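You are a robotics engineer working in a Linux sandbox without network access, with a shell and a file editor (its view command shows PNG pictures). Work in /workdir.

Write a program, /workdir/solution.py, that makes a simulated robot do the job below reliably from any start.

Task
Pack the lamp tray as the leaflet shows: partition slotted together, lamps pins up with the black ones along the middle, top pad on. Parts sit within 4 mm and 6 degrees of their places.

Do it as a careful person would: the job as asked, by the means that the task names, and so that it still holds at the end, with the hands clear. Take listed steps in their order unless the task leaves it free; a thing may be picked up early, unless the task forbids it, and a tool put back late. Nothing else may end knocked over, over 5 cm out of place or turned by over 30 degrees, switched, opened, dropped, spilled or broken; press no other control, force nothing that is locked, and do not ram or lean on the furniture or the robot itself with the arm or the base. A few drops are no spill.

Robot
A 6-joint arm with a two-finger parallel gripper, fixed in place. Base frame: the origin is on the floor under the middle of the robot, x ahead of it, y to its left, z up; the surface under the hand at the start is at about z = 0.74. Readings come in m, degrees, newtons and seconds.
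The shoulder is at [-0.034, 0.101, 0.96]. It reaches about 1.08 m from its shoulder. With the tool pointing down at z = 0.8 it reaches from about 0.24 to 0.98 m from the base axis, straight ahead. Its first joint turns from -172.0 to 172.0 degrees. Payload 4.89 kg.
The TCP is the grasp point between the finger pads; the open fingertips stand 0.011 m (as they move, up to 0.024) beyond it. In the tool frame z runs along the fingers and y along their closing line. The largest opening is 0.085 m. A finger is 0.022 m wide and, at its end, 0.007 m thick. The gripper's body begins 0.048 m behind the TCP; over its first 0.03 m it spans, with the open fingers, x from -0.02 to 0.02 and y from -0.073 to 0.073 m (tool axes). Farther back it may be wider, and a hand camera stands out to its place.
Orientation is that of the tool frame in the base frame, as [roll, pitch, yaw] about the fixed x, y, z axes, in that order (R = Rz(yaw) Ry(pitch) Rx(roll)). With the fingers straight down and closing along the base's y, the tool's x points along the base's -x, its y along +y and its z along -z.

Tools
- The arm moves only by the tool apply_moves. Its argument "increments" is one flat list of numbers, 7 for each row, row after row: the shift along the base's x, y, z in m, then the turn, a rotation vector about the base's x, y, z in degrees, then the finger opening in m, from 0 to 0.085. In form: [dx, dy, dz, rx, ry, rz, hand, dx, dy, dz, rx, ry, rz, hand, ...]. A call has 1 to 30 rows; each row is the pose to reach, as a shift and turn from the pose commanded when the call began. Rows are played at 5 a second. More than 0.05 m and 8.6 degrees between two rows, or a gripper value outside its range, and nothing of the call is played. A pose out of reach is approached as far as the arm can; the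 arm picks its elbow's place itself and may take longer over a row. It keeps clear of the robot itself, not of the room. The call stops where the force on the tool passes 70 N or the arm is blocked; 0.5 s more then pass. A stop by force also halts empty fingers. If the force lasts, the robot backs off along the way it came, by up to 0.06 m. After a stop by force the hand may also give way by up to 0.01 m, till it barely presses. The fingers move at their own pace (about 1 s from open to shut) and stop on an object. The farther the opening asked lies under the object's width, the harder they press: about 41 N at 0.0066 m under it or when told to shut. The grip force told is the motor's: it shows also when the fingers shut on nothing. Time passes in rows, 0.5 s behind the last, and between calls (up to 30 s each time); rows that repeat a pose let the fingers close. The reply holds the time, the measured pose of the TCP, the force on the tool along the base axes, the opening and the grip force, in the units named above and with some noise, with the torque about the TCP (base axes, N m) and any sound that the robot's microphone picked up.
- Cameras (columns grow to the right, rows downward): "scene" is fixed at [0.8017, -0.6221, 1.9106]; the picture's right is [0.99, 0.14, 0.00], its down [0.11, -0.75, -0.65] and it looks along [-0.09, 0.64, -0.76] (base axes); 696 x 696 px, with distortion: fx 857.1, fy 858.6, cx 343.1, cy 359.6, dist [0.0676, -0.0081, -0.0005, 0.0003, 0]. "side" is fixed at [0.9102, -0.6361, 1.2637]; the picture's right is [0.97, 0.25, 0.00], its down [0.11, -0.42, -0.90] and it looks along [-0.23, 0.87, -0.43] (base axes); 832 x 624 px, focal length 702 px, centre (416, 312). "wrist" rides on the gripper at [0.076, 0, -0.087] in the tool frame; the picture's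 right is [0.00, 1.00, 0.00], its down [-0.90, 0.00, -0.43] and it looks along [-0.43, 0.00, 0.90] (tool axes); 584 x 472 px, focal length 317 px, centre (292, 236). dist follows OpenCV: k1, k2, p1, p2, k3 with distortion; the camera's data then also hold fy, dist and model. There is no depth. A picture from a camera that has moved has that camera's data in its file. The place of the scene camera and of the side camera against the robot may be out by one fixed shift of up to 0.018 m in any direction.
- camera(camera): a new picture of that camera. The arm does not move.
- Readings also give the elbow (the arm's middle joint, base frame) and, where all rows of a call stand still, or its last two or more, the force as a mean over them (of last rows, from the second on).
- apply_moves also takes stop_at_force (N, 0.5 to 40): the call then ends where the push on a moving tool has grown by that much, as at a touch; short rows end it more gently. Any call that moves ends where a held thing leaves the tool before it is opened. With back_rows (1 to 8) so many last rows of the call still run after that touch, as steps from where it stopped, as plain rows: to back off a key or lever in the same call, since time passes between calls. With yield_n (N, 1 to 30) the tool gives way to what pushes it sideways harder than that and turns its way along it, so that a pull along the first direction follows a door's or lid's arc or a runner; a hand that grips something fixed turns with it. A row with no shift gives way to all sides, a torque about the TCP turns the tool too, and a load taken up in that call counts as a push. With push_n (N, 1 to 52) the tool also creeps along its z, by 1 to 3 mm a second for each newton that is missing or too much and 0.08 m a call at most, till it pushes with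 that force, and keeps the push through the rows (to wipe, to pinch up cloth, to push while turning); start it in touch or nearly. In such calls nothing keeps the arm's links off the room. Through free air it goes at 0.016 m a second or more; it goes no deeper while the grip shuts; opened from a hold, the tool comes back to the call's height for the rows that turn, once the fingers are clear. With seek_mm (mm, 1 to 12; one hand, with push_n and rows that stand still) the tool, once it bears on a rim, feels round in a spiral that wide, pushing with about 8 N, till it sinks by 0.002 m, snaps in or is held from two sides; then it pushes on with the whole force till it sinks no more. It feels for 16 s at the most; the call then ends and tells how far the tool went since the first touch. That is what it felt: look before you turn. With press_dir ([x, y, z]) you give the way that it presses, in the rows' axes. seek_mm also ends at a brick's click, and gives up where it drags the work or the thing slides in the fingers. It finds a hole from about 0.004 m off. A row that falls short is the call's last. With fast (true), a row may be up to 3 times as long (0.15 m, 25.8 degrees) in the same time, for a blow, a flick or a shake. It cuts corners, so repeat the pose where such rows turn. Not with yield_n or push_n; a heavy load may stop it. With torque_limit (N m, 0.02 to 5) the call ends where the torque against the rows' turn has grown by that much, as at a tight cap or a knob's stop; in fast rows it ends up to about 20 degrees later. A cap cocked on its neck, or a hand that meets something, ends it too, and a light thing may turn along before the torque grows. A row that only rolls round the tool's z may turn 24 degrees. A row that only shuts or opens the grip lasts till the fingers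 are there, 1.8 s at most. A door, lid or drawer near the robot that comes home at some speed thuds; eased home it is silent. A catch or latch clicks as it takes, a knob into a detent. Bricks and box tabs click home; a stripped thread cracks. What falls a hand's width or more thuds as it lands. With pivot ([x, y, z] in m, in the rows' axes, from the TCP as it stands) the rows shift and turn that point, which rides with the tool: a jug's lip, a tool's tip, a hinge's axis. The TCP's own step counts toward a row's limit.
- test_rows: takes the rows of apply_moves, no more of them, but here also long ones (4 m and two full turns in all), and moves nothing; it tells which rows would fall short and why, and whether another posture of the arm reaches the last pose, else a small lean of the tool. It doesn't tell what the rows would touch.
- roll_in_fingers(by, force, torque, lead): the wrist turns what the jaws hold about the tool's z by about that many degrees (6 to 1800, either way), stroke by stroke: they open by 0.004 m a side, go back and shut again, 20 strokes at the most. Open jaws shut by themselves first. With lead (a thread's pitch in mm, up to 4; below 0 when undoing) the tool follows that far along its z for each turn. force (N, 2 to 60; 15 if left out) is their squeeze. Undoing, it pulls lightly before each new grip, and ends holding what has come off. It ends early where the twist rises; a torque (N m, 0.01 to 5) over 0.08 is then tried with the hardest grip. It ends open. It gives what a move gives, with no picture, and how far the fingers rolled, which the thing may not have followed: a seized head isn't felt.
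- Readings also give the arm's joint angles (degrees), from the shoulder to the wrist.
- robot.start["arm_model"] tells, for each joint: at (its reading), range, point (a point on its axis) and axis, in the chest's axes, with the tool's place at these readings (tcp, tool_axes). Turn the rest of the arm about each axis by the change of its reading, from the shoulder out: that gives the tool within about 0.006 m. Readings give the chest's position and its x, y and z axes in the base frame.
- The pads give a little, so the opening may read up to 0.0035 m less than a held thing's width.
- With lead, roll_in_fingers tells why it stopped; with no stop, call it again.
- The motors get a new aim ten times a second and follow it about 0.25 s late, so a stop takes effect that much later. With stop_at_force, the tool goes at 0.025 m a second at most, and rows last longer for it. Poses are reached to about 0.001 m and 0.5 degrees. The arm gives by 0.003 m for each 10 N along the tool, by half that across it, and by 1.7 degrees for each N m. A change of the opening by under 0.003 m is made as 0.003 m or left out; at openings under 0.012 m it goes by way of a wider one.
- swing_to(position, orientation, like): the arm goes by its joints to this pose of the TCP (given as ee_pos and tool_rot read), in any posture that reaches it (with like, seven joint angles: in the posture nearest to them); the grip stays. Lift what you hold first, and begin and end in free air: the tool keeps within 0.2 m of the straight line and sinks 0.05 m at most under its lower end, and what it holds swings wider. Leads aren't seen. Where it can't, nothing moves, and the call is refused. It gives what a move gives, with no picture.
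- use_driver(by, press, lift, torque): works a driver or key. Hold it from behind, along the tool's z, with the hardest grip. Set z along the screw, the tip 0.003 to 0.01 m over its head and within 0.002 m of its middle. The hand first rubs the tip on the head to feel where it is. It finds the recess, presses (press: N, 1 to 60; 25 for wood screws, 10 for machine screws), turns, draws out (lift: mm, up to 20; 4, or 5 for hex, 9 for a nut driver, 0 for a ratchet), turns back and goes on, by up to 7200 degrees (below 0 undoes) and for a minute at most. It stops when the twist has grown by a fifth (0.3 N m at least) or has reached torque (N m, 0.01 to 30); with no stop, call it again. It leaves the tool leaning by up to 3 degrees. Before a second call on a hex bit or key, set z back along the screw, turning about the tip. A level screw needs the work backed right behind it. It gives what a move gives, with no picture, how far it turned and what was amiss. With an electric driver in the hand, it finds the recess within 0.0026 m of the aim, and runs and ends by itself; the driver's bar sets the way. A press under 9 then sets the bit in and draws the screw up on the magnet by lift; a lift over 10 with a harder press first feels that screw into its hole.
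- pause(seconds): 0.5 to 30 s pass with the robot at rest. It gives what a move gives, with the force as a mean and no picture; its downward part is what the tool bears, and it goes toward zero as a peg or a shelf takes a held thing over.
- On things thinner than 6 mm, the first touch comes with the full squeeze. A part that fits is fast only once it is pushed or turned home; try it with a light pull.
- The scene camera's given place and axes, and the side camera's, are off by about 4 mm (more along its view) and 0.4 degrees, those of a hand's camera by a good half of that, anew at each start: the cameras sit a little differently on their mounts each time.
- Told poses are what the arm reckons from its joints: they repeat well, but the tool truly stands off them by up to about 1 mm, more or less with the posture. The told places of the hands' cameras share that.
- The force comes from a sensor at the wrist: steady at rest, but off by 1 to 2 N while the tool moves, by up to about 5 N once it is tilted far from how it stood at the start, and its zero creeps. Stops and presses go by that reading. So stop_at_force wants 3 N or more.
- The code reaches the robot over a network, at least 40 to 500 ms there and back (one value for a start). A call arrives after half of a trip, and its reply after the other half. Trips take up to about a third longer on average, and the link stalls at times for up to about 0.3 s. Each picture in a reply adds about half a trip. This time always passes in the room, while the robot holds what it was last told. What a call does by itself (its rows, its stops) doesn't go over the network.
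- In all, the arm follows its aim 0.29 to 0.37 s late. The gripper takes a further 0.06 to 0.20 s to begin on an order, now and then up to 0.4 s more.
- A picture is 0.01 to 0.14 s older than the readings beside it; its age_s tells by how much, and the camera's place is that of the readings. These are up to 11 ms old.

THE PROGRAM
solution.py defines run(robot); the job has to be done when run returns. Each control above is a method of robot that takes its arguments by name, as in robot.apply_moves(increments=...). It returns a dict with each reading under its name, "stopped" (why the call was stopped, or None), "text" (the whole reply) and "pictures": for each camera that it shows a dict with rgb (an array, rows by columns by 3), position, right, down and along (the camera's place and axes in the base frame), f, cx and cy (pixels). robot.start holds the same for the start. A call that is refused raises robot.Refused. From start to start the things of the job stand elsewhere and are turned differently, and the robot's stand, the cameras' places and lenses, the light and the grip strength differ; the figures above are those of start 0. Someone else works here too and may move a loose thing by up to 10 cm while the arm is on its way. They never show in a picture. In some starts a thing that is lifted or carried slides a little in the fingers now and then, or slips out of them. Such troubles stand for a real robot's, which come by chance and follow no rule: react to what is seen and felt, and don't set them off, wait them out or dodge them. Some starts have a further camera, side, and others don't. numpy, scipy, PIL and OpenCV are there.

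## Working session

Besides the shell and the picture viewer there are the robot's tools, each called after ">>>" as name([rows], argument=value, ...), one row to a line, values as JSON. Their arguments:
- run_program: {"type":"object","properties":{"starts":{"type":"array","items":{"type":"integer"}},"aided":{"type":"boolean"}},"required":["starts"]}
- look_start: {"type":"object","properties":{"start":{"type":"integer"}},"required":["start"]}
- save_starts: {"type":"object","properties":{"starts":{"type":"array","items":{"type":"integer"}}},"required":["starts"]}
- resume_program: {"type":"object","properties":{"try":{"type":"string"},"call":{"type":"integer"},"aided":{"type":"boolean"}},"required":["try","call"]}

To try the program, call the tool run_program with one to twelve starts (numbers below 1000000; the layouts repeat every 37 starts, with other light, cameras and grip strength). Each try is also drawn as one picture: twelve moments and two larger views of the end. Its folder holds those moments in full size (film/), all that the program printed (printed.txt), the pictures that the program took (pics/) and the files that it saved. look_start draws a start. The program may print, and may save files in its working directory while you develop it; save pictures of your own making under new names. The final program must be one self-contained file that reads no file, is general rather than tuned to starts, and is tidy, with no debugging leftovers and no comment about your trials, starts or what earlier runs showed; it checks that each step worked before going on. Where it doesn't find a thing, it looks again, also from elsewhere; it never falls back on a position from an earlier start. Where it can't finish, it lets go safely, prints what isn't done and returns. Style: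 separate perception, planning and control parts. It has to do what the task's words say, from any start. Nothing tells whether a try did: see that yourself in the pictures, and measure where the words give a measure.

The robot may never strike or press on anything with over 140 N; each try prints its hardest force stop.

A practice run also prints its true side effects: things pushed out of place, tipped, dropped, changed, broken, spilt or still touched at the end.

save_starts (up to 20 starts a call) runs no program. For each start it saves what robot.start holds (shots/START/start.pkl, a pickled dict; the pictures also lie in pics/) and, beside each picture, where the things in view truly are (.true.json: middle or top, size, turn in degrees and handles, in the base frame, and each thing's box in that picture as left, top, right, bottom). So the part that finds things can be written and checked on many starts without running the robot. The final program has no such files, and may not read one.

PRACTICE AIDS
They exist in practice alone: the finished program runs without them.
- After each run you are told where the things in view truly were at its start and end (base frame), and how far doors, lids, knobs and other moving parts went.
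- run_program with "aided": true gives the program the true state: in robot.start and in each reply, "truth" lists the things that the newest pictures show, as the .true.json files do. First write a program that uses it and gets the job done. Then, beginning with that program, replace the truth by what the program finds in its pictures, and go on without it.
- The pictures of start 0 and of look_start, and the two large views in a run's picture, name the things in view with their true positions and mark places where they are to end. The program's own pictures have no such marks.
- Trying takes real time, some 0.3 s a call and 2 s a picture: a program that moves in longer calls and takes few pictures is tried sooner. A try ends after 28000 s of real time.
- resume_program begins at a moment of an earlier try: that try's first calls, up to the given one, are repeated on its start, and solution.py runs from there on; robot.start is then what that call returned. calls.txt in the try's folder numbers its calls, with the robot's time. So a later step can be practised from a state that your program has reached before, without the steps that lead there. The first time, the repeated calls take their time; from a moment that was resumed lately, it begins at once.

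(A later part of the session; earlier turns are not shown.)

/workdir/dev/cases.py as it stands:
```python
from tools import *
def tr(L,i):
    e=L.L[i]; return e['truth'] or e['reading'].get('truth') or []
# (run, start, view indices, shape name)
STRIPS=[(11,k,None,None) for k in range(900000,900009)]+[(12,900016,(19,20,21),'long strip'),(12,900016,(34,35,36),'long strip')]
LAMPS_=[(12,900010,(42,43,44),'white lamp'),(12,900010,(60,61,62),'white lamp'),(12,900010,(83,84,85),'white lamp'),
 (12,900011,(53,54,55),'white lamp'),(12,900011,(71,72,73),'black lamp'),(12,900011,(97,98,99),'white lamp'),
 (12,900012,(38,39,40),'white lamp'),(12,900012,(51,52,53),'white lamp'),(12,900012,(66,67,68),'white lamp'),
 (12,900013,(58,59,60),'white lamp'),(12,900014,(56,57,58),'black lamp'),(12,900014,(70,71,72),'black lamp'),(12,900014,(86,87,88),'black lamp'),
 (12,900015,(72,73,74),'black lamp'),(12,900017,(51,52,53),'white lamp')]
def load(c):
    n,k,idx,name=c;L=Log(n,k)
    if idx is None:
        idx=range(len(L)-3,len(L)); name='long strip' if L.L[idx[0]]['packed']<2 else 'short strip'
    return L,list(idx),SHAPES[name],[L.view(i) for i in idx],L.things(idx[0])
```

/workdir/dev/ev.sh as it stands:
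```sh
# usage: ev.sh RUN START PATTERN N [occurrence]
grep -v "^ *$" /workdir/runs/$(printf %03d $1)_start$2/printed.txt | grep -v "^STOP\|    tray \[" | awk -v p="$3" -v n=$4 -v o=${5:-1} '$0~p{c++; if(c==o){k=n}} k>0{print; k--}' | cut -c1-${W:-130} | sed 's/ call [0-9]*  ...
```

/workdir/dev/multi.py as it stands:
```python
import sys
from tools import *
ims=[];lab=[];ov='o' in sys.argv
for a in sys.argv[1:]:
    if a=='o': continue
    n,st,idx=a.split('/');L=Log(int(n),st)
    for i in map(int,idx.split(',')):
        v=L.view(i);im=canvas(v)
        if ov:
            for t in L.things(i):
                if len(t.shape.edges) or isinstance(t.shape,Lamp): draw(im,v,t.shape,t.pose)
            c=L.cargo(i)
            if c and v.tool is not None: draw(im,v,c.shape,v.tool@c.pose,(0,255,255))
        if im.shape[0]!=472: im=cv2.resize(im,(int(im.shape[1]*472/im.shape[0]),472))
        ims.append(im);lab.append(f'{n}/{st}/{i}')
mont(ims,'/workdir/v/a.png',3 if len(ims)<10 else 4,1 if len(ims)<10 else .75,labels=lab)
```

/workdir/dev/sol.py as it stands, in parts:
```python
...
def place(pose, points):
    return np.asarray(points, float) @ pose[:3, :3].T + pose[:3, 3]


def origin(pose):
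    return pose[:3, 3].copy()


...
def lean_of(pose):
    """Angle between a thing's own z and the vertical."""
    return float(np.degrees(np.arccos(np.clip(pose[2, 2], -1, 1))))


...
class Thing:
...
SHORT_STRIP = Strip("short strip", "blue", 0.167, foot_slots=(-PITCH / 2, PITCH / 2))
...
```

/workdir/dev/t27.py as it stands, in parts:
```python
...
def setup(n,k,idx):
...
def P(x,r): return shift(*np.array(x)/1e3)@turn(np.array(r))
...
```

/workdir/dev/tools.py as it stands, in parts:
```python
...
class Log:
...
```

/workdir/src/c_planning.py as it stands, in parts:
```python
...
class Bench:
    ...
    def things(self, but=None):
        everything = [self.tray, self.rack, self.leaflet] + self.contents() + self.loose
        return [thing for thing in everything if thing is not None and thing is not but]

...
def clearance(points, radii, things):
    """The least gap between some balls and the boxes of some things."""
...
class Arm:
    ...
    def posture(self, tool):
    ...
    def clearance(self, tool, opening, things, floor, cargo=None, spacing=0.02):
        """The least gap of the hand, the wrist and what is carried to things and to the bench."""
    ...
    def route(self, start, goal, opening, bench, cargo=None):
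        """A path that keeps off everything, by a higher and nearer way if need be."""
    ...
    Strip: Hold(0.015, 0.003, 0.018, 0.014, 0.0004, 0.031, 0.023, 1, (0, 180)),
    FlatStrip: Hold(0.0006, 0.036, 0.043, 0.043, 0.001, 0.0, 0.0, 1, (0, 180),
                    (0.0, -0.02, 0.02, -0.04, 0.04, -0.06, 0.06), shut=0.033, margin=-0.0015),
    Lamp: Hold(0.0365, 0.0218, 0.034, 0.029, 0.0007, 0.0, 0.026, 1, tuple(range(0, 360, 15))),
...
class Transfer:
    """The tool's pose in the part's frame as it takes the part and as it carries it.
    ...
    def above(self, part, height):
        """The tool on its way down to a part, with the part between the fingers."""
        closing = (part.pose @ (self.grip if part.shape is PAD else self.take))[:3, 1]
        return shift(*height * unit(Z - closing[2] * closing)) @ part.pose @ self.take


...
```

>>> run_program(starts=[900040,900041,900042,900043,900044,900045], aided=true)

```text
start 900040: the program ran to its end; ended at 456 s after 197 calls; force stops 0; side effects: lt lamp2 is still touched; picture: runs/016_start900040/film.png
truly, at the start (base frame, m): lamp tray middle [0.785, 0.163, 0.764], turned -42.0 degrees; long partition strip middle [0.889, -0.107, 0.766], turned -53.0 degrees; long partition strip middle [0.916, -0.086, 0.766], turned -53.0 degrees; short partition strip middle [0.808, -0.168, 0.766], turned -53.0 degrees; short partition strip middle [0.835, -0.147, 0.766], turned -53.0 degrees; short partition strip middle [0.862, -0.127, 0.766], turned -53.0 degrees; white spot lamp middle [0.564, 0.109, 0.769], turned -107.0 degrees; white spot lamp middle [0.375, 0.332, 0.769], turned 48.0 degrees; white spot lamp middle [0.709, -0.016, 0.769], turned 41.0 degrees; white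 spot lamp middle [0.647, 0.393, 0.769], turned -35.0 degrees; black spot lamp middle [0.645, 0.049, 0.769], turned -57.0 degrees; black spot lamp middle [0.46, 0.399, 0.769], turned -15.0 degrees; black spot lamp middle [0.448, 0.188, 0.769], turned -114.0 degrees; black spot lamp middle [0.63, 0.291, 0.769], turned -1.0 degrees; white spot lamp middle [0.511, 0.314, 0.769], turned 136.0 degrees; white spot lamp middle [0.406, 0.263, 0.769], turned -145.0 degrees
truly, at the end (base frame, m): lamp tray middle [0.785, 0.163, 0.764], turned -42.0 degrees; long partition strip middle [0.766, 0.142, 0.762], turned -41.0 degrees; long partition strip middle [0.804, 0.185, 0.762], turned -41.0 degrees; short partition strip middle [0.828, 0.126, 0.762], turned 48.0 degrees; short partition strip middle [0.742, 0.201, 0.762], turned 49.0 degrees; short partition strip middle [0.785, 0.163, 0.762], turned 49.0 degrees; white spot lamp middle [0.564, 0.109, 0.769], turned -107.0 degrees; white spot lamp middle [0.375, 0.332, 0.769], turned 48.0 degrees; white spot lamp middle [0.709, -0.016, 0.769], turned 40.0 degrees; white spot lamp middle [0.647, 0.393, 0.769], turned -35.0 degrees; black spot lamp middle [0.645, 0.049, 0.769], turned -57.0 degrees; black spot lamp middle [0.46, 0.399, 0.769], turned -15.0 degrees; black spot lamp middle [0.448, 0.188, 0.769], turned -114.0 degrees; black spot lamp middle [0.63, 0.291, 0.769], turned -1.0 degrees; white spot lamp middle [0.511, 0.314, 0.769], turned 136.0 degrees; white spot lamp middle [0.406, 0.263, 0.769], turned -145.0 degrees
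                                                                                                                                                                                                                                                                                                                                                                                                                                                                                                                                                                                                                                                                                                                                                                                                                                                                                                                                                                                                                                                                                                                                                                                                                                                                                                                                                                                                                                                                                                                                                                                                                                                                                                                                                                                                                                                                                                                                                                                                                                                                                                                                                                                                                                                                                    
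SUMMARY packed 5 events ['INJECT long strip', 'SLIPPED long strip 150 196', 'REGRIP long strip', 'INJECT short strip', 'SLIPPED short strip 101 270', 'REGRIP short strip', 'INJECT short strip', 'SLIPPED short strip 94 284', 'REGRIP short strip', 'PUTBACK white lamp']
cpu 60.025244533 calls 199 pics 53

start 900041: the program ran to its end; ended at 768 s after 294 calls; force stops 0; side effects: lt lamp0 is still touched; picture: runs/016_start900041/film.png
truly, at the start (base frame, m): lamp tray middle [0.742, 0.233, 0.764], turned -45.0 degrees; long partition strip middle [0.853, -0.016, 0.766], turned -57.0 degrees; long partition strip middle [0.882, 0.003, 0.766], turned -57.0 degrees; short partition strip middle [0.768, -0.071, 0.766], turned -57.0 degrees; short partition strip middle [0.796, -0.052, 0.766], turned -57.0 degrees; short partition strip middle [0.825, -0.034, 0.766], turned -57.0 degrees; white spot lamp middle [0.802, 0.383, 0.769], turned -172.0 degrees; white spot lamp middle [0.395, 0.408, 0.769], turned 63.0 degrees; white spot lamp middle [0.604, 0.104, 0.769], turned 64.0 degrees; white spot lamp middle [0.561, 0.496, 0.769], turned -57.0 degrees; black spot lamp middle [0.501, 0.21, 0.769], turned 18.0 degrees; black spot lamp middle [0.409, 0.303, 0.769], turned -154.0 degrees; black spot lamp middle [0.588, 0.397, 0.769], turned 49.0 degrees; black spot lamp middle [0.627, 0.565, 0.769], turned 17.0 degrees; white spot lamp middle [0.511, 0.321, 0.769], turned -127.0 degrees; white spot lamp middle [0.481, 0.461, 0.769], turned 123.0 degrees
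truly, at the end (base frame, m): lamp tray middle [0.742, 0.231, 0.764], turned -44.0 degrees; long partition strip middle [0.722, 0.21, 0.762], turned 136.0 degrees; long partition strip middle [0.762, 0.251, 0.762], turned -44.0 degrees; short partition strip middle [0.783, 0.19, 0.762], turned 45.0 degrees; short partition strip middle [0.701, 0.271, 0.762], turned 46.0 degrees; short partition strip middle [0.742, 0.231, 0.762], turned 45.0 degrees; white spot lamp middle [0.802, 0.382, 0.77], turned -172.0 degrees; white spot lamp middle [0.395, 0.408, 0.769], turned 63.0 degrees; white spot lamp middle [0.604, 0.104, 0.769], turned 64.0 degrees; white spot lamp middle [0.561, 0.496, 0.769], turned -57.0 degrees; black spot lamp middle [0.501, 0.21, 0.769], turned 18.0 degrees; black spot lamp middle [0.409, 0.303, 0.769], turned -154.0 degrees; black spot lamp middle [0.588, 0.397, 0.769], turned 49.0 degrees; black spot lamp middle [0.627, 0.565, 0.769], turned 17.0 degrees; white spot lamp middle [0.511, 0.321, 0.769], turned -127.0 degrees; white spot lamp middle [0.481, 0.461, 0.769], turned 123.0 degrees
                                                                                                                                                                                                                                                                                                                                                                                                                                                                                                                                                                                                                                                                                                                                                                                                                                                                                                                                                                                                                                                                                                                                                                                                                                                                                                                 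                                                                                                                                                                                                                                                                                                                                                                                                                                                                                                                                                                                                                                                                                                                                                                 
SUMMARY packed 5 events ['SLIPPED long strip 79 276', 'REGRIP long strip', 'PROP long strip', 'NOPICK long strip', 'REGRIP long strip', 'PROP long strip', 'REGRIP long strip', 'SCOOP long strip', 'REGRIP long strip', 'INJECT long strip', 'SLIPPED long strip 185 139', 'REGRIP long strip', 'INJECT short strip', 'SLIPPED short strip 166 218', 'REGRIP short strip', 'INJECT short strip', 'SLIPPED short strip 188 135', 'REGRIP short strip', 'PUTBACK white lamp']
cpu 133.209847622 calls 296 pics 76

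start 900042: the program ran to its end; ended at 651 s after 239 calls; force stops 0; side effects: lt lamp11 is still touched; picture: runs/016_start900042/film.png
truly, at the start (base frame, m): lamp tray middle [0.816, 0.164, 0.764], turned -43.0 degrees; long partition strip middle [0.975, -0.106, 0.766], turned -43.0 degrees; long partition strip middle [0.998, -0.081, 0.766], turned -43.0 degrees; short partition strip middle [0.906, -0.181, 0.766], turned -43.0 degrees; short partition strip middle [0.929, -0.156, 0.766], turned -43.0 degrees; short partition strip middle [0.952, -0.131, 0.766], turned -43.0 degrees; white spot lamp middle [0.551, 0.411, 0.769], turned -86.0 degrees; white spot lamp middle [0.459, 0.325, 0.769], turned -101.0 degrees; white spot lamp middle [0.638, 0.24, 0.769], turned -144.0 degrees; white spot lamp middle [0.774, 0.379, 0.769], turned -51.0 degrees; black spot lamp middle [0.545, 0.173, 0.769], turned -10.0 degrees; black spot lamp middle [0.828, 0.526, 0.769], turned 50.0 degrees; black spot lamp middle [0.641, 0.08, 0.769], turned -14.0 degrees; black spot lamp middle [0.765, 0.467, 0.769], turned 133.0 degrees; white spot lamp middle [0.496, 0.245, 0.769], turned 139.0 degrees; white spot lamp middle [0.648, 0.495, 0.769], turned 61.0 degrees
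truly, at the end (base frame, m): lamp tray middle [0.815, 0.165, 0.764], turned -44.0 degrees; long partition strip middle [0.795, 0.144, 0.762], turned -44.0 degrees; long partition strip middle [0.834, 0.185, 0.762], turned -44.0 degrees; short partition strip middle [0.856, 0.125, 0.762], turned 46.0 degrees; short partition strip middle [0.774, 0.205, 0.762], turned 46.0 degrees; short partition strip middle [0.814, 0.165, 0.762], turned 46.0 degrees; white spot lamp middle [0.551, 0.411, 0.769], turned -86.0 degrees; white spot lamp middle [0.459, 0.325, 0.769], turned -101.0 degrees; white spot lamp middle [0.638, 0.24, 0.769], turned -144.0 degrees; white spot lamp middle [0.774, 0.379, 0.769], turned -51.0 degrees; black spot lamp middle [0.545, 0.173, 0.769], turned -10.0 degrees; black spot lamp middle [0.828, 0.526, 0.769], turned 50.0 degrees; black spot lamp middle [0.641, 0.08, 0.769], turned -14.0 degrees; black spot lamp middle [0.765, 0.467, 0.769], turned 133.0 degrees; white spot lamp middle [0.496, 0.245, 0.769], turned 139.0 degrees; white spot lamp middle [0.648, 0.495, 0.769], turned 61.0 degrees
                                                                                                                                                                                                                                                                                                                                                                                                                                                                                                                                                                                                                                                                                                                                                                                                                                                                                                                                                                                                                                                                                                                                                                                                                                                                                                             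                                                                                                                                                                                                                                                                                                                                                                                                                                                                                                                                                                                                                                                                                                                                                                                                                                                                                                                          
SUMMARY packed 5 events ['INJECT long strip', 'SLIPPED long strip 92 309', 'REGRIP long strip', 'INJECT long strip', 'SLIPPED long strip 212 148', 'REGRIP long strip', 'INJECT short strip', 'SLIPPED short strip 229 150', 'REGRIP short strip', 'SCOOP short strip', 'REGRIP short strip', 'PUTBACK white lamp']
cpu 76.72088627500001 calls 241 pics 58

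start 900043: the program ran to its end; ended at 670 s after 279 calls; force stops 0; side effects: lt lamp2 is still touched; picture: runs/016_start900043/film.png
truly, at the start (base frame, m): lamp tray middle [0.792, 0.098, 0.764], turned -46.0 degrees; long partition strip middle [0.972, -0.133, 0.766], turned -51.0 degrees; long partition strip middle [0.998, -0.112, 0.766], turned -51.0 degrees; short partition strip middle [0.892, -0.197, 0.766], turned -51.0 degrees; short partition strip middle [0.919, -0.176, 0.766], turned -51.0 degrees; short partition strip middle [0.945, -0.154, 0.766], turned -51.0 degrees; white spot lamp middle [0.614, 0.214, 0.769], turned -73.0 degrees; white spot lamp middle [0.502, 0.252, 0.769], turned -46.0 degrees; white spot lamp middle [0.711, -0.032, 0.769], turned -79.0 degrees; white spot lamp middle [0.876, 0.265, 0.769], turned -40.0 degrees; black spot lamp middle [0.527, 0.161, 0.769], turned -150.0 degrees; black spot lamp middle [0.403, 0.308, 0.769], turned -15.0 degrees; black spot lamp middle [0.708, 0.387, 0.769], turned 130.0 degrees; black spot lamp middle [0.629, 0.466, 0.769], turned 157.0 degrees; white spot lamp middle [0.599, 0.343, 0.769], turned 142.0 degrees; white spot lamp middle [0.515, 0.374, 0.769], turned -36.0 degrees
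truly, at the end (base frame, m): lamp tray middle [0.767, 0.11, 0.764], turned -47.0 degrees; long partition strip middle [0.746, 0.09, 0.762], turned -47.0 degrees; long partition strip middle [0.787, 0.129, 0.762], turned -47.0 degrees; short partition strip middle [0.805, 0.068, 0.762], turned 43.0 degrees; short partition strip middle [0.728, 0.151, 0.762], turned -137.0 degrees; short partition strip middle [0.767, 0.109, 0.762], turned 43.0 degrees; white spot lamp middle [0.614, 0.214, 0.769], turned -73.0 degrees; white spot lamp middle [0.502, 0.252, 0.769], turned -46.0 degrees; white spot lamp middle [0.711, -0.032, 0.769], turned -79.0 degrees; white spot lamp middle [0.876, 0.265, 0.769], turned -40.0 degrees; black spot lamp middle [0.527, 0.161, 0.769], turned -150.0 degrees; black spot lamp middle [0.403, 0.308, 0.769], turned -15.0 degrees; black spot lamp middle [0.708, 0.387, 0.769], turned 130.0 degrees; black spot lamp middle [0.629, 0.466, 0.769], turned 157.0 degrees; white spot lamp middle [0.599, 0.343, 0.769], turned 142.0 degrees; white spot lamp middle [0.515, 0.374, 0.769], turned -36.0 degrees
                                                                                                                                                                                                                                                                                                                                                                                                                                                                                                                                                                                                                                                                                                                                                                                                                                                                                                                                                                                                                                                                                                                                                                                                                                                                                                         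                                                                                                                                                                                                                                                                                                                                                                                                                                                                                                                                                                                                                                                                                                                                                                                                                                                                                                                    
SUMMARY packed 5 events ['INJECT long strip', 'SLIPPED long strip 91 296', 'REGRIP long strip', 'INJECT short strip', 'SLIPPED short strip 144 260', 'REGRIP short strip', 'SCOOP short strip', 'REGRIP short strip', 'LOSTTRAY', 'INJECT short strip', 'SLIPPED short strip 170 164', 'REGRIP short strip', 'PUTBACK white lamp']
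cpu 97.203718486 calls 281 pics 78

start 900044: the program ran to its end; ended at 679 s after 273 calls; force stops 0; side effects: lt lamp1 is still touched; picture: runs/016_start900044/film.png
truly, at the start (base frame, m): lamp tray middle [0.742, 0.092, 0.764], turned -45.0 degrees; long partition strip middle [0.845, -0.167, 0.766], turned -49.0 degrees; long partition strip middle [0.87, -0.145, 0.766], turned -49.0 degrees; short partition strip middle [0.767, -0.233, 0.766], turned -49.0 degrees; short partition strip middle [0.793, -0.211, 0.766], turned -49.0 degrees; short partition strip middle [0.819, -0.189, 0.766], turned -49.0 degrees; white spot lamp middle [0.697, -0.106, 0.769], turned 152.0 degrees; white spot lamp middle [0.57, 0.041, 0.769], turned 110.0 degrees; white spot lamp middle [0.54, 0.167, 0.769], turned -125.0 degrees; white spot lamp middle [0.487, 0.082, 0.769], turned -84.0 degrees; black spot lamp middle [0.415, 0.202, 0.769], turned -44.0 degrees; black spot lamp middle [0.348, 0.245, 0.769], turned 138.0 degrees; black spot lamp middle [0.889, 0.176, 0.769], turned -53.0 degrees; black spot lamp middle [0.608, 0.224, 0.769], turned -141.0 degrees; white spot lamp middle [0.621, -0.046, 0.769], turned -89.0 degrees; white spot lamp middle [0.652, 0.429, 0.769], turned 54.0 degrees
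truly, at the end (base frame, m): lamp tray middle [0.742, 0.093, 0.764], turned -45.0 degrees; long partition strip middle [0.722, 0.072, 0.762], turned -45.0 degrees; long partition strip middle [0.762, 0.113, 0.762], turned -45.0 degrees; short partition strip middle [0.783, 0.052, 0.762], turned 45.0 degrees; short partition strip middle [0.702, 0.133, 0.762], turned 46.0 degrees; short partition strip middle [0.742, 0.093, 0.762], turned -135.0 degrees; white spot lamp middle [0.697, -0.106, 0.769], turned 152.0 degrees; white spot lamp middle [0.57, 0.042, 0.769], turned 110.0 degrees; white spot lamp middle [0.54, 0.167, 0.769], turned -125.0 degrees; white spot lamp middle [0.487, 0.082, 0.769], turned -84.0 degrees; black spot lamp middle [0.415, 0.202, 0.769], turned -44.0 degrees; black spot lamp middle [0.348, 0.245, 0.769], turned 138.0 degrees; black spot lamp middle [0.889, 0.176, 0.769], turned -53.0 degrees; black spot lamp middle [0.608, 0.224, 0.769], turned -141.0 degrees; white spot lamp middle [0.621, -0.046, 0.769], turned -89.0 degrees; white spot lamp middle [0.652, 0.429, 0.769], turned 54.0 degrees
                                                                                                                                                                                                                                                                                                                                                                                                                                                                                                                                                                                                                                                                                                                                                                                                                                                                                                                                                                                                                                                                                                                                                                                                                                                                                                        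                                                                                                                                                                                                                                                                                                                                                                                                                                                                                                                                                                                                                                                                                                                                                                                                                                                                                    
SUMMARY packed 5 events ['INJECT long strip', 'SLIPPED long strip 154 169', 'REGRIP long strip', 'INJECT short strip', 'SLIPPED short strip 228 127', 'REGRIP short strip', 'SCOOP short strip', 'REGRIP short strip', 'INJECT short strip', 'SLIPPED short strip 101 258', 'REGRIP short strip', 'SCOOP short strip', 'REGRIP short strip', 'PUTBACK white lamp']
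cpu 121.906747603 calls 275 pics 76

start 900045: the program ran to its end; ended at 575 s after 226 calls; force stops 0; side effects: lt lamp2 is still touched; picture: runs/016_start900045/film.png
truly, at the start (base frame, m): lamp tray middle [0.662, 0.238, 0.764], turned -48.0 degrees; long partition strip middle [0.809, -0.015, 0.766], turned -46.0 degrees; long partition strip middle [0.834, 0.009, 0.766], turned -46.0 degrees; short partition strip middle [0.736, -0.085, 0.766], turned -46.0 degrees; short partition strip middle [0.76, -0.062, 0.766], turned -46.0 degrees; short partition strip middle [0.785, -0.038, 0.766], turned -46.0 degrees; white spot lamp middle [0.622, 0.036, 0.769], turned 99.0 degrees; white spot lamp middle [0.294, 0.37, 0.769], turned -75.0 degrees; white spot lamp middle [0.485, 0.208, 0.769], turned 85.0 degrees; white spot lamp middle [0.636, 0.461, 0.769], turned 46.0 degrees; black spot lamp middle [0.506, 0.112, 0.769], turned -130.0 degrees; black spot lamp middle [0.363, 0.425, 0.769], turned 10.0 degrees; black spot lamp middle [0.703, 0.402, 0.769], turned -132.0 degrees; black spot lamp middle [0.574, 0.673, 0.769], turned -165.0 degrees; white spot lamp middle [0.45, 0.331, 0.769], turned 136.0 degrees; white spot lamp middle [0.462, 0.476, 0.769], turned -171.0 degrees
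truly, at the end (base frame, m): lamp tray middle [0.662, 0.238, 0.764], turned -48.0 degrees; long partition strip middle [0.641, 0.219, 0.762], turned -48.0 degrees; long partition strip middle [0.683, 0.257, 0.762], turned -48.0 degrees; short partition strip middle [0.7, 0.196, 0.762], turned 42.0 degrees; short partition strip middle [0.623, 0.28, 0.762], turned 43.0 degrees; short partition strip middle [0.662, 0.238, 0.762], turned 43.0 degrees; white spot lamp middle [0.622, 0.036, 0.769], turned 99.0 degrees; white spot lamp middle [0.294, 0.37, 0.769], turned -75.0 degrees; white spot lamp middle [0.485, 0.208, 0.769], turned 85.0 degrees; white spot lamp middle [0.636, 0.461, 0.769], turned 46.0 degrees; black spot lamp middle [0.506, 0.112, 0.769], turned -130.0 degrees; black spot lamp middle [0.363, 0.425, 0.769], turned 10.0 degrees; black spot lamp middle [0.703, 0.402, 0.769], turned -132.0 degrees; black spot lamp middle [0.574, 0.673, 0.769], turned -165.0 degrees; white spot lamp middle [0.45, 0.331, 0.769], turned 136.0 degrees; white spot lamp middle [0.462, 0.476, 0.769], turned -171.0 degrees
                                                                                                                                                                                                                                                                                                                                                                                                                                                                                                                                                                                                                                                                                                                                                                                                                                                                                                                                                                                                                                                                                                                                                                                                                                                                                                                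                                                                                                                                                                                                                                                                                                                                                                                                                                                                                                                                                                                                                                                                                                                                                                                                                                                                                                                         
SUMMARY packed 5 events ['INJECT long strip', 'SLIPPED long strip 103 258', 'REGRIP long strip', 'INJECT short strip', 'SLIPPED short strip 238 128', 'REGRIP short strip', 'INJECT short strip', 'SLIPPED short strip 94 270', 'REGRIP short strip', 'SCOOP short strip', 'REGRIP short strip', 'PUTBACK white lamp']
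cpu 76.622827589 calls 228 pics 58
```

```bash
cd /workdir; f(){ grep -v "^ *$" runs/$1/printed.txt | grep -B$3 -A$4 -m1 "$2" | cut -c1-170 | sed 's/ call [0-9]* wrist t [0-9.]*//; s/stopped in row.*commanded pos[a-z ]*//' | awk '/^PIC/{printf "%s ",$2; next}{print}'; }; f 016_start900041 "PROP" 3 6;  echo; f 016_start900043 "LOSTTRAY" 32 8
```

```text
23     stray long strip 6 0 Fit([848.4 -19.2 762.7 | 50.6 92.3 92.4] 0.91 0.07mm) 69.5920
    REGRIP long strip
    PROP long strip [863.6 -9.5 761.3 | -0.1 -0.1 122.5] [0.0 0.0 23.5 | 0.0 180.0 0.0] [100.7 -66.2 48.0 | 0.0 0.0 45.0]
    gripped 0.0336
    NOPICK long strip
24 25 26     stray long strip 3 0 Fit([847.5 -19.6 762.4 | 50.2 91.7 93.0] 0.90 0.10mm) 48.7703

    SLIPPED short strip 144 260 [853.7 -82.4 836.6 | -0.1 0.1 -19.8]
44     tray [0.0 0.4 0.0 | 0.0 0.0 -0.0] 1.0000 0.0001
45     tray [0.2 -0.9 0.0 | 0.0 0.0 0.0] 0.9118 0.0001
46     tray [0.6 -0.5 0.0 | 0.0 0.0 -0.0] 0.7406 0.0001
    stray short strip 3 0 Fit([848.1 -91.2 755.0 | -95.9 -0.2 -9.6] 0.89 0.11mm) 35.3888
47     tray [-1.1 0.8 0.0 | 0.0 0.0 -0.1] 1.0000 0.0001
48     tray [0.7 -0.0 0.0 | 0.0 0.0 0.0] 0.8373 0.0001
49     tray [-0.5 -0.1 0.0 | 0.0 0.0 0.1] 0.9859 0.0001
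    stray short strip 6 0 Fit([847.8 -91.0 755.4 | -0.3 127.8 114.2] 0.87 0.07mm) 52.0438
    REGRIP short strip
    SCOOP short strip [847.8 -91.0 755.4 | -0.3 127.8 114.2] [-65.0 27.5 30.5 | 137.4 5.5 14.4] [285.4 -97.2 8.0 | 0.0 0.0 -5.0]
    gripped 0.0032
STOP call 175 stopped in row 17: the force on the tool changed by as much as was asked; the commanded po [0.879, -0.1238, 0.7958] [-0.1, -0.4, 1.2] [-0.08, -0.09, -0.03] 
    set down 0.0096
50 51 52     stray short strip 3 0 Fit([922.1 -177.2 748.0 | -0.4 -0.3 128.8] 0.94 0.12mm) 3.7858
53 54 55     stray short strip 6 0 Fit([922.1 -177.2 748.3 | 0.3 -0.3 -51.2] 0.95 0.07mm) 7.3083
    REGRIP short strip
    gripped 0.0029
56     tray [-0.4 -1.4 0.0 | 0.0 0.0 0.1] 0.0377 0.0007
    LOSTTRAY
57     tray [2.9 -9.1 0.0 | 0.0 0.0 -0.6] 0.4490 0.0004
58 59     tray search Fit([781.3 94.8 739.7 | 0.0 0.0 133.3] 0.57 0.58mm)
60     tray [0.2 -0.1 0.0 | 0.0 0.0 0.1] 0.4305 0.0026
61 
```

```bash
cd /workdir && sed -i 's/FlatStrip: Hold(0.0006, 0.036, 0.043, 0.043/FlatStrip: Hold(0.0006, 0.0342, 0.043, 0.043/; s/shut=0.033/shut=0.031/' src/c_planning.py; cd dev; python3 - <<'E'
from cases import *
L=Log(16,900043)
for i in range(46,68):
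    print(i,L.L[i]['call'],[(t['centre'],t['yaw']) for t in tr(L,i) if t['name']=='lamp tray'],end='; ')
E
cd ..; grep -v "^ *$" runs/016_start900043/printed.txt | grep -A22 -m1 LOSTTRAY | cut -c1-110 | sed 's/ call [0-9]* wrist t [0-9.]*//' | awk '/^PIC/{printf "%s ",$2; next}{print}'; cd dev; python3 multi.py o 16/900043/56,57,59,60,61,62
```

```text
46 153 [([0.791, 0.098, 0.764], -46.0)]; 47 155 [([0.791, 0.098, 0.764], -46.0)]; 48 157 [([0.791, 0.098, 0.764], -46.0)]; 49 159 [([0.791, 0.098, 0.764], -46.0)]; 50 182 [([0.767, 0.11, 0.764], -47.0)]; 51 184 [([0.767, 0.11, 0.764], -47.0)]; 52 186 [([0.767, 0.11, 0.764], -47.0)]; 53 188 [([0.767, 0.11, 0.764], -47.0)]; 54 190 [([0.767, 0.11, 0.764], -47.0)]; 55 192 [([0.767, 0.11, 0.764], -47.0)]; 56 200 [([0.767, 0.11, 0.764], -47.0)]; 57 202 [([0.767, 0.11, 0.764], -47.0)]; 58 204 [([0.767, 0.11, 0.764], -47.0)]; 59 206 [([0.767, 0.11, 0.764], -47.0)]; 60 208 [([0.767, 0.11, 0.764], -47.0)]; 61 210 [([0.767, 0.11, 0.764], -47.0)]; 62 212 [([0.767, 0.11, 0.764], -47.0)]; 63 214 [([0.767, 0.11, 0.764], -47.0)]; 64 226 [([0.767, 0.11, 0.764], -47.0)]; 65 228 [([0.767, 0.11, 0.764], -47.0)]; 66 230 [([0.767, 0.11, 0.764], -47.0)]; 67 240 [([0.767, 0.11, 0.764], -47.0)];     LOSTTRAY
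57     tray [2.9 -9.1 0.0 | 0.0 0.0 -0.6] 0.4490 0.0004
58 59     tray search Fit([781.3 94.8 739.7 | 0.0 0.0 133.3] 0.57 0.58mm)
60     tray [0.2 -0.1 0.0 | 0.0 0.0 0.1] 0.4305 0.0026
61 62     tray search Fit([767.1 109.9 739.8 | 0.0 0.0 133.4] 0.98 0.07mm)
63     tray [-0.0 -0.1 0.0 | 0.0 0.0 -0.0] 0.9966 0.0000
    lowered 0.0005 (0.3000 -0.1000 0.3000) (0.0000 0.0500 -0.0200)
64     tray [0.1 0.2 0.0 | 0.0 0.0 0.0] 0.9898 0.0001
    packed short strip [0.0 0.0 -1.5 | -0.0 -0.5 0.0] 0.9718
65     rack [945.6 -152.7 739.9 | 0.0 0.0 -51.0] (0.8667)
    strip Fit([893.1 -195.7 747.9 | 0.0 0.0 -51.2] 0.87 0.11mm)
66     above [-0.0 -0.2 0.0 | 0.0 0.0 -0.0] 0.8222 0.0001
    gripped 0.0029
```

View /workdir/v/a.png

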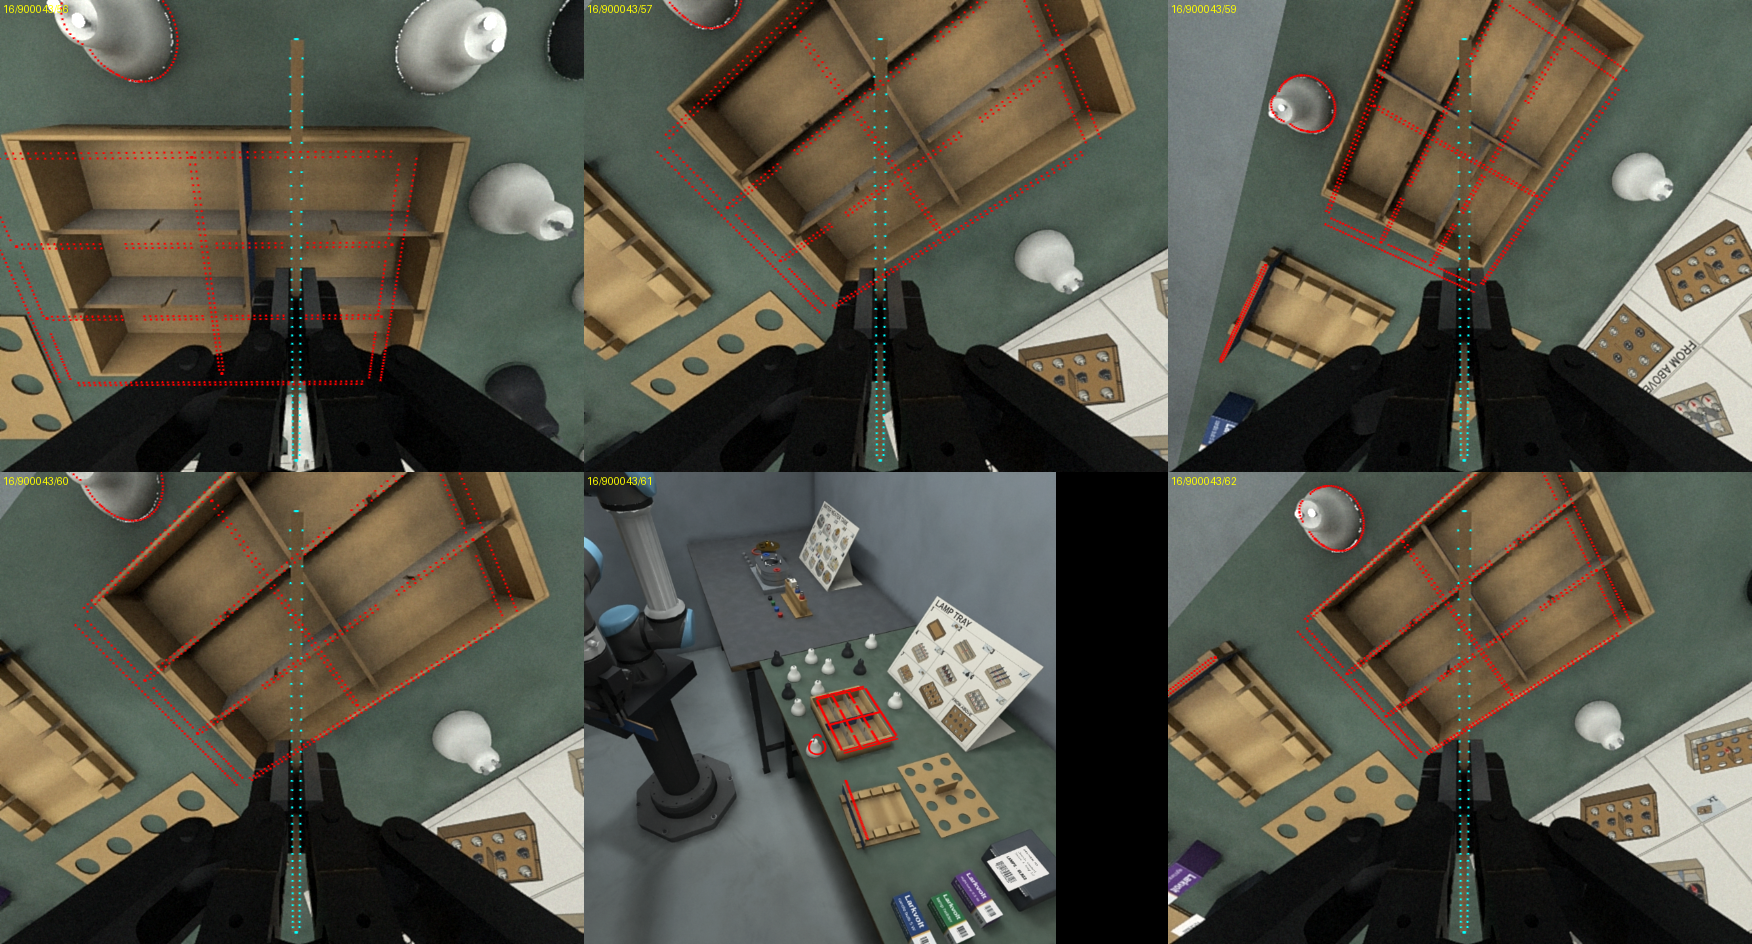

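```bash
cd /workdir && sed -n 159,183p runs/016_start900043/calls.txt | cut -c1-140; cd dev; cat > t28.py <<'E'
from t27 import *
L,arm,b,sc,views=setup(16,900043,[49])
part=Thing(SHORT_STRIP,P([847.8,-91.0,755.4],[-0.3,127.8,114.2]));take=P([-65.0,27.5,30.5],[137.4,5.5,14.4])
t=Transfer(take,take,None,.059)
print([fmt(x) for x in b.things()])
rows=arm.route(views[0].tool,t.above(part,.06),.08,b)+[t.above(part,h) for h in (.04,.02,0)]
for r in rows[-16:]:
    print(np.round(origin(r),3),round(180-lean_of(r)),round(arm.posture(r).roll),'tray gap',round(1e3*arm.clearance(r,.059,[b.tray],0)),'balls',[round(1e3*clearance(p[None],0,[b.tray])) for p in np.vstack([place(r,arm.BODY[:,:3]),arm.posture(r).joints])])
E
python3 t28.py
```

```text
159 364.1 s camera
160 378.4 s apply_moves
161 381.6 s apply_moves
162 384.3 s apply_moves
163 387.1 s apply_moves
164 389.8 s apply_moves
165 392.2 s apply_moves
166 393.9 s apply_moves
167 396.1 s apply_moves
168 398.3 s apply_moves
169 403.0 s apply_moves
170 405.6 s apply_moves
171 408.5 s apply_moves
172 411.1 s apply_moves
173 413.6 s apply_moves
174 416.1 s apply_moves
175 420.1 s apply_moves
176 421.3 s pause
177 422.4 s apply_moves
178 424.6 s apply_moves
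179 426.7 s apply_moves
180 431.5 s apply_moves
181 435.2 s apply_moves
182 435.5 s camera
183 439.7 s apply_moves
['tray[791.5 97.3 739.9 | 0.0 0.0 -46.1]', 'rack[945.6 -154.7 739.9 | 0.0 0.0 -51.0]', 'leaflet[964.0 286.0 739.9 | -28.3 10.0 -38.1]', 'long strip[812.1 117.0 744.9 | 0.0 0.0 -46.1]', 'long strip[771.0 77.5 744.9 | 0.0 0.0 -46.1]', 'short strip[791.5 97.3 744.9 | 0.0 0.0 43.9]', 'short strip[892.8 -197.5 747.9 | 0.0 0.0 -51.0]', 'white lamp[711.4 -31.4 739.9 | 0.0 0.0 0.0]']
[ 0.768 -0.028  0.951] 33 42 tray gap 100 balls [100, 100, 100, 100, 100, 100, 100, 100]
[ 0.773 -0.026  0.947] 36 39 tray gap 100 balls [100, 100, 100, 100, 100, 100, 100, 100]
[ 0.779 -0.024  0.942] 39 37 tray gap 100 balls [100, 100, 100, 100, 100, 100, 100, 100]
[ 0.784 -0.022  0.938] 42 35 tray gap 100 balls [100, 100, 100, 100, 100, 100, 100, 100]
[ 0.789 -0.02   0.934] 45 33 tray gap 100 balls [100, 100, 100, 100, 100, 100, 100, 100]
[ 0.795 -0.018  0.93 ] 48 31 tray gap 100 balls [100, 100, 100, 100, 100, 100, 100, 100]
[ 0.8   -0.016  0.926] 51 30 tray gap 98 balls [100, 100, 100, 100, 100, 100, 100, 100]
[ 0.809 -0.015  0.919] 54 29 tray gap 92 balls [100, 100, 100, 100, 100, 100, 100, 100]
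[ 0.838 -0.015  0.895] 54 28 tray gap 66 balls [100, 100, 100, 100, 100, 100, 100, 100]
[ 0.867 -0.016  0.871] 54 28 tray gap 42 balls [100, 100, 100, 100, 100, 100, 100, 100]
[ 0.896 -0.017  0.847] 54 28 tray gap 21 balls [100, 100, 100, 100, 100, 100, 100, 100]
[ 0.902 -0.017  0.83 ] 54 28 tray gap 4 balls [100, 100, 100, 100, 100, 100, 100, 100]
[ 0.903 -0.017  0.822] 54 28 tray gap -1 balls [100, 100, 100, 100, 100, 100, 100, 100]
[ 0.921 -0.033  0.81 ] 54 27 tray gap 5 balls [86, 89, 89, 100, 100, 100, 100, 100]
[ 0.917 -0.048  0.799] 54 25 tray gap 7 balls [72, 77, 80, 100, 100, 100, 100, 100]
[ 0.913 -0.064  0.787] 54 24 tray gap 14 balls [58, 65, 72, 89, 100, 100, 100, 100]
```

```bash
cd /workdir && wc -l src/*.py dev/footer.py && cat dev/build.sh && cat dev/inject.json
```

```text
   399 src/a_parts.py
   598 src/b_perception.py
   425 src/c_planning.py
   121 src/d_control.py
   613 src/e_job.py
    90 dev/footer.py
  2246 total
cd /workdir; cat src/*.py dev/footer.py > ${1:-dev/sol.py}
{"slots": [[0,2,4],[1,3,4],[0,1,2],[0,3,4],[1,2,4]], "share":[0.05,0.7], "until":5}
```

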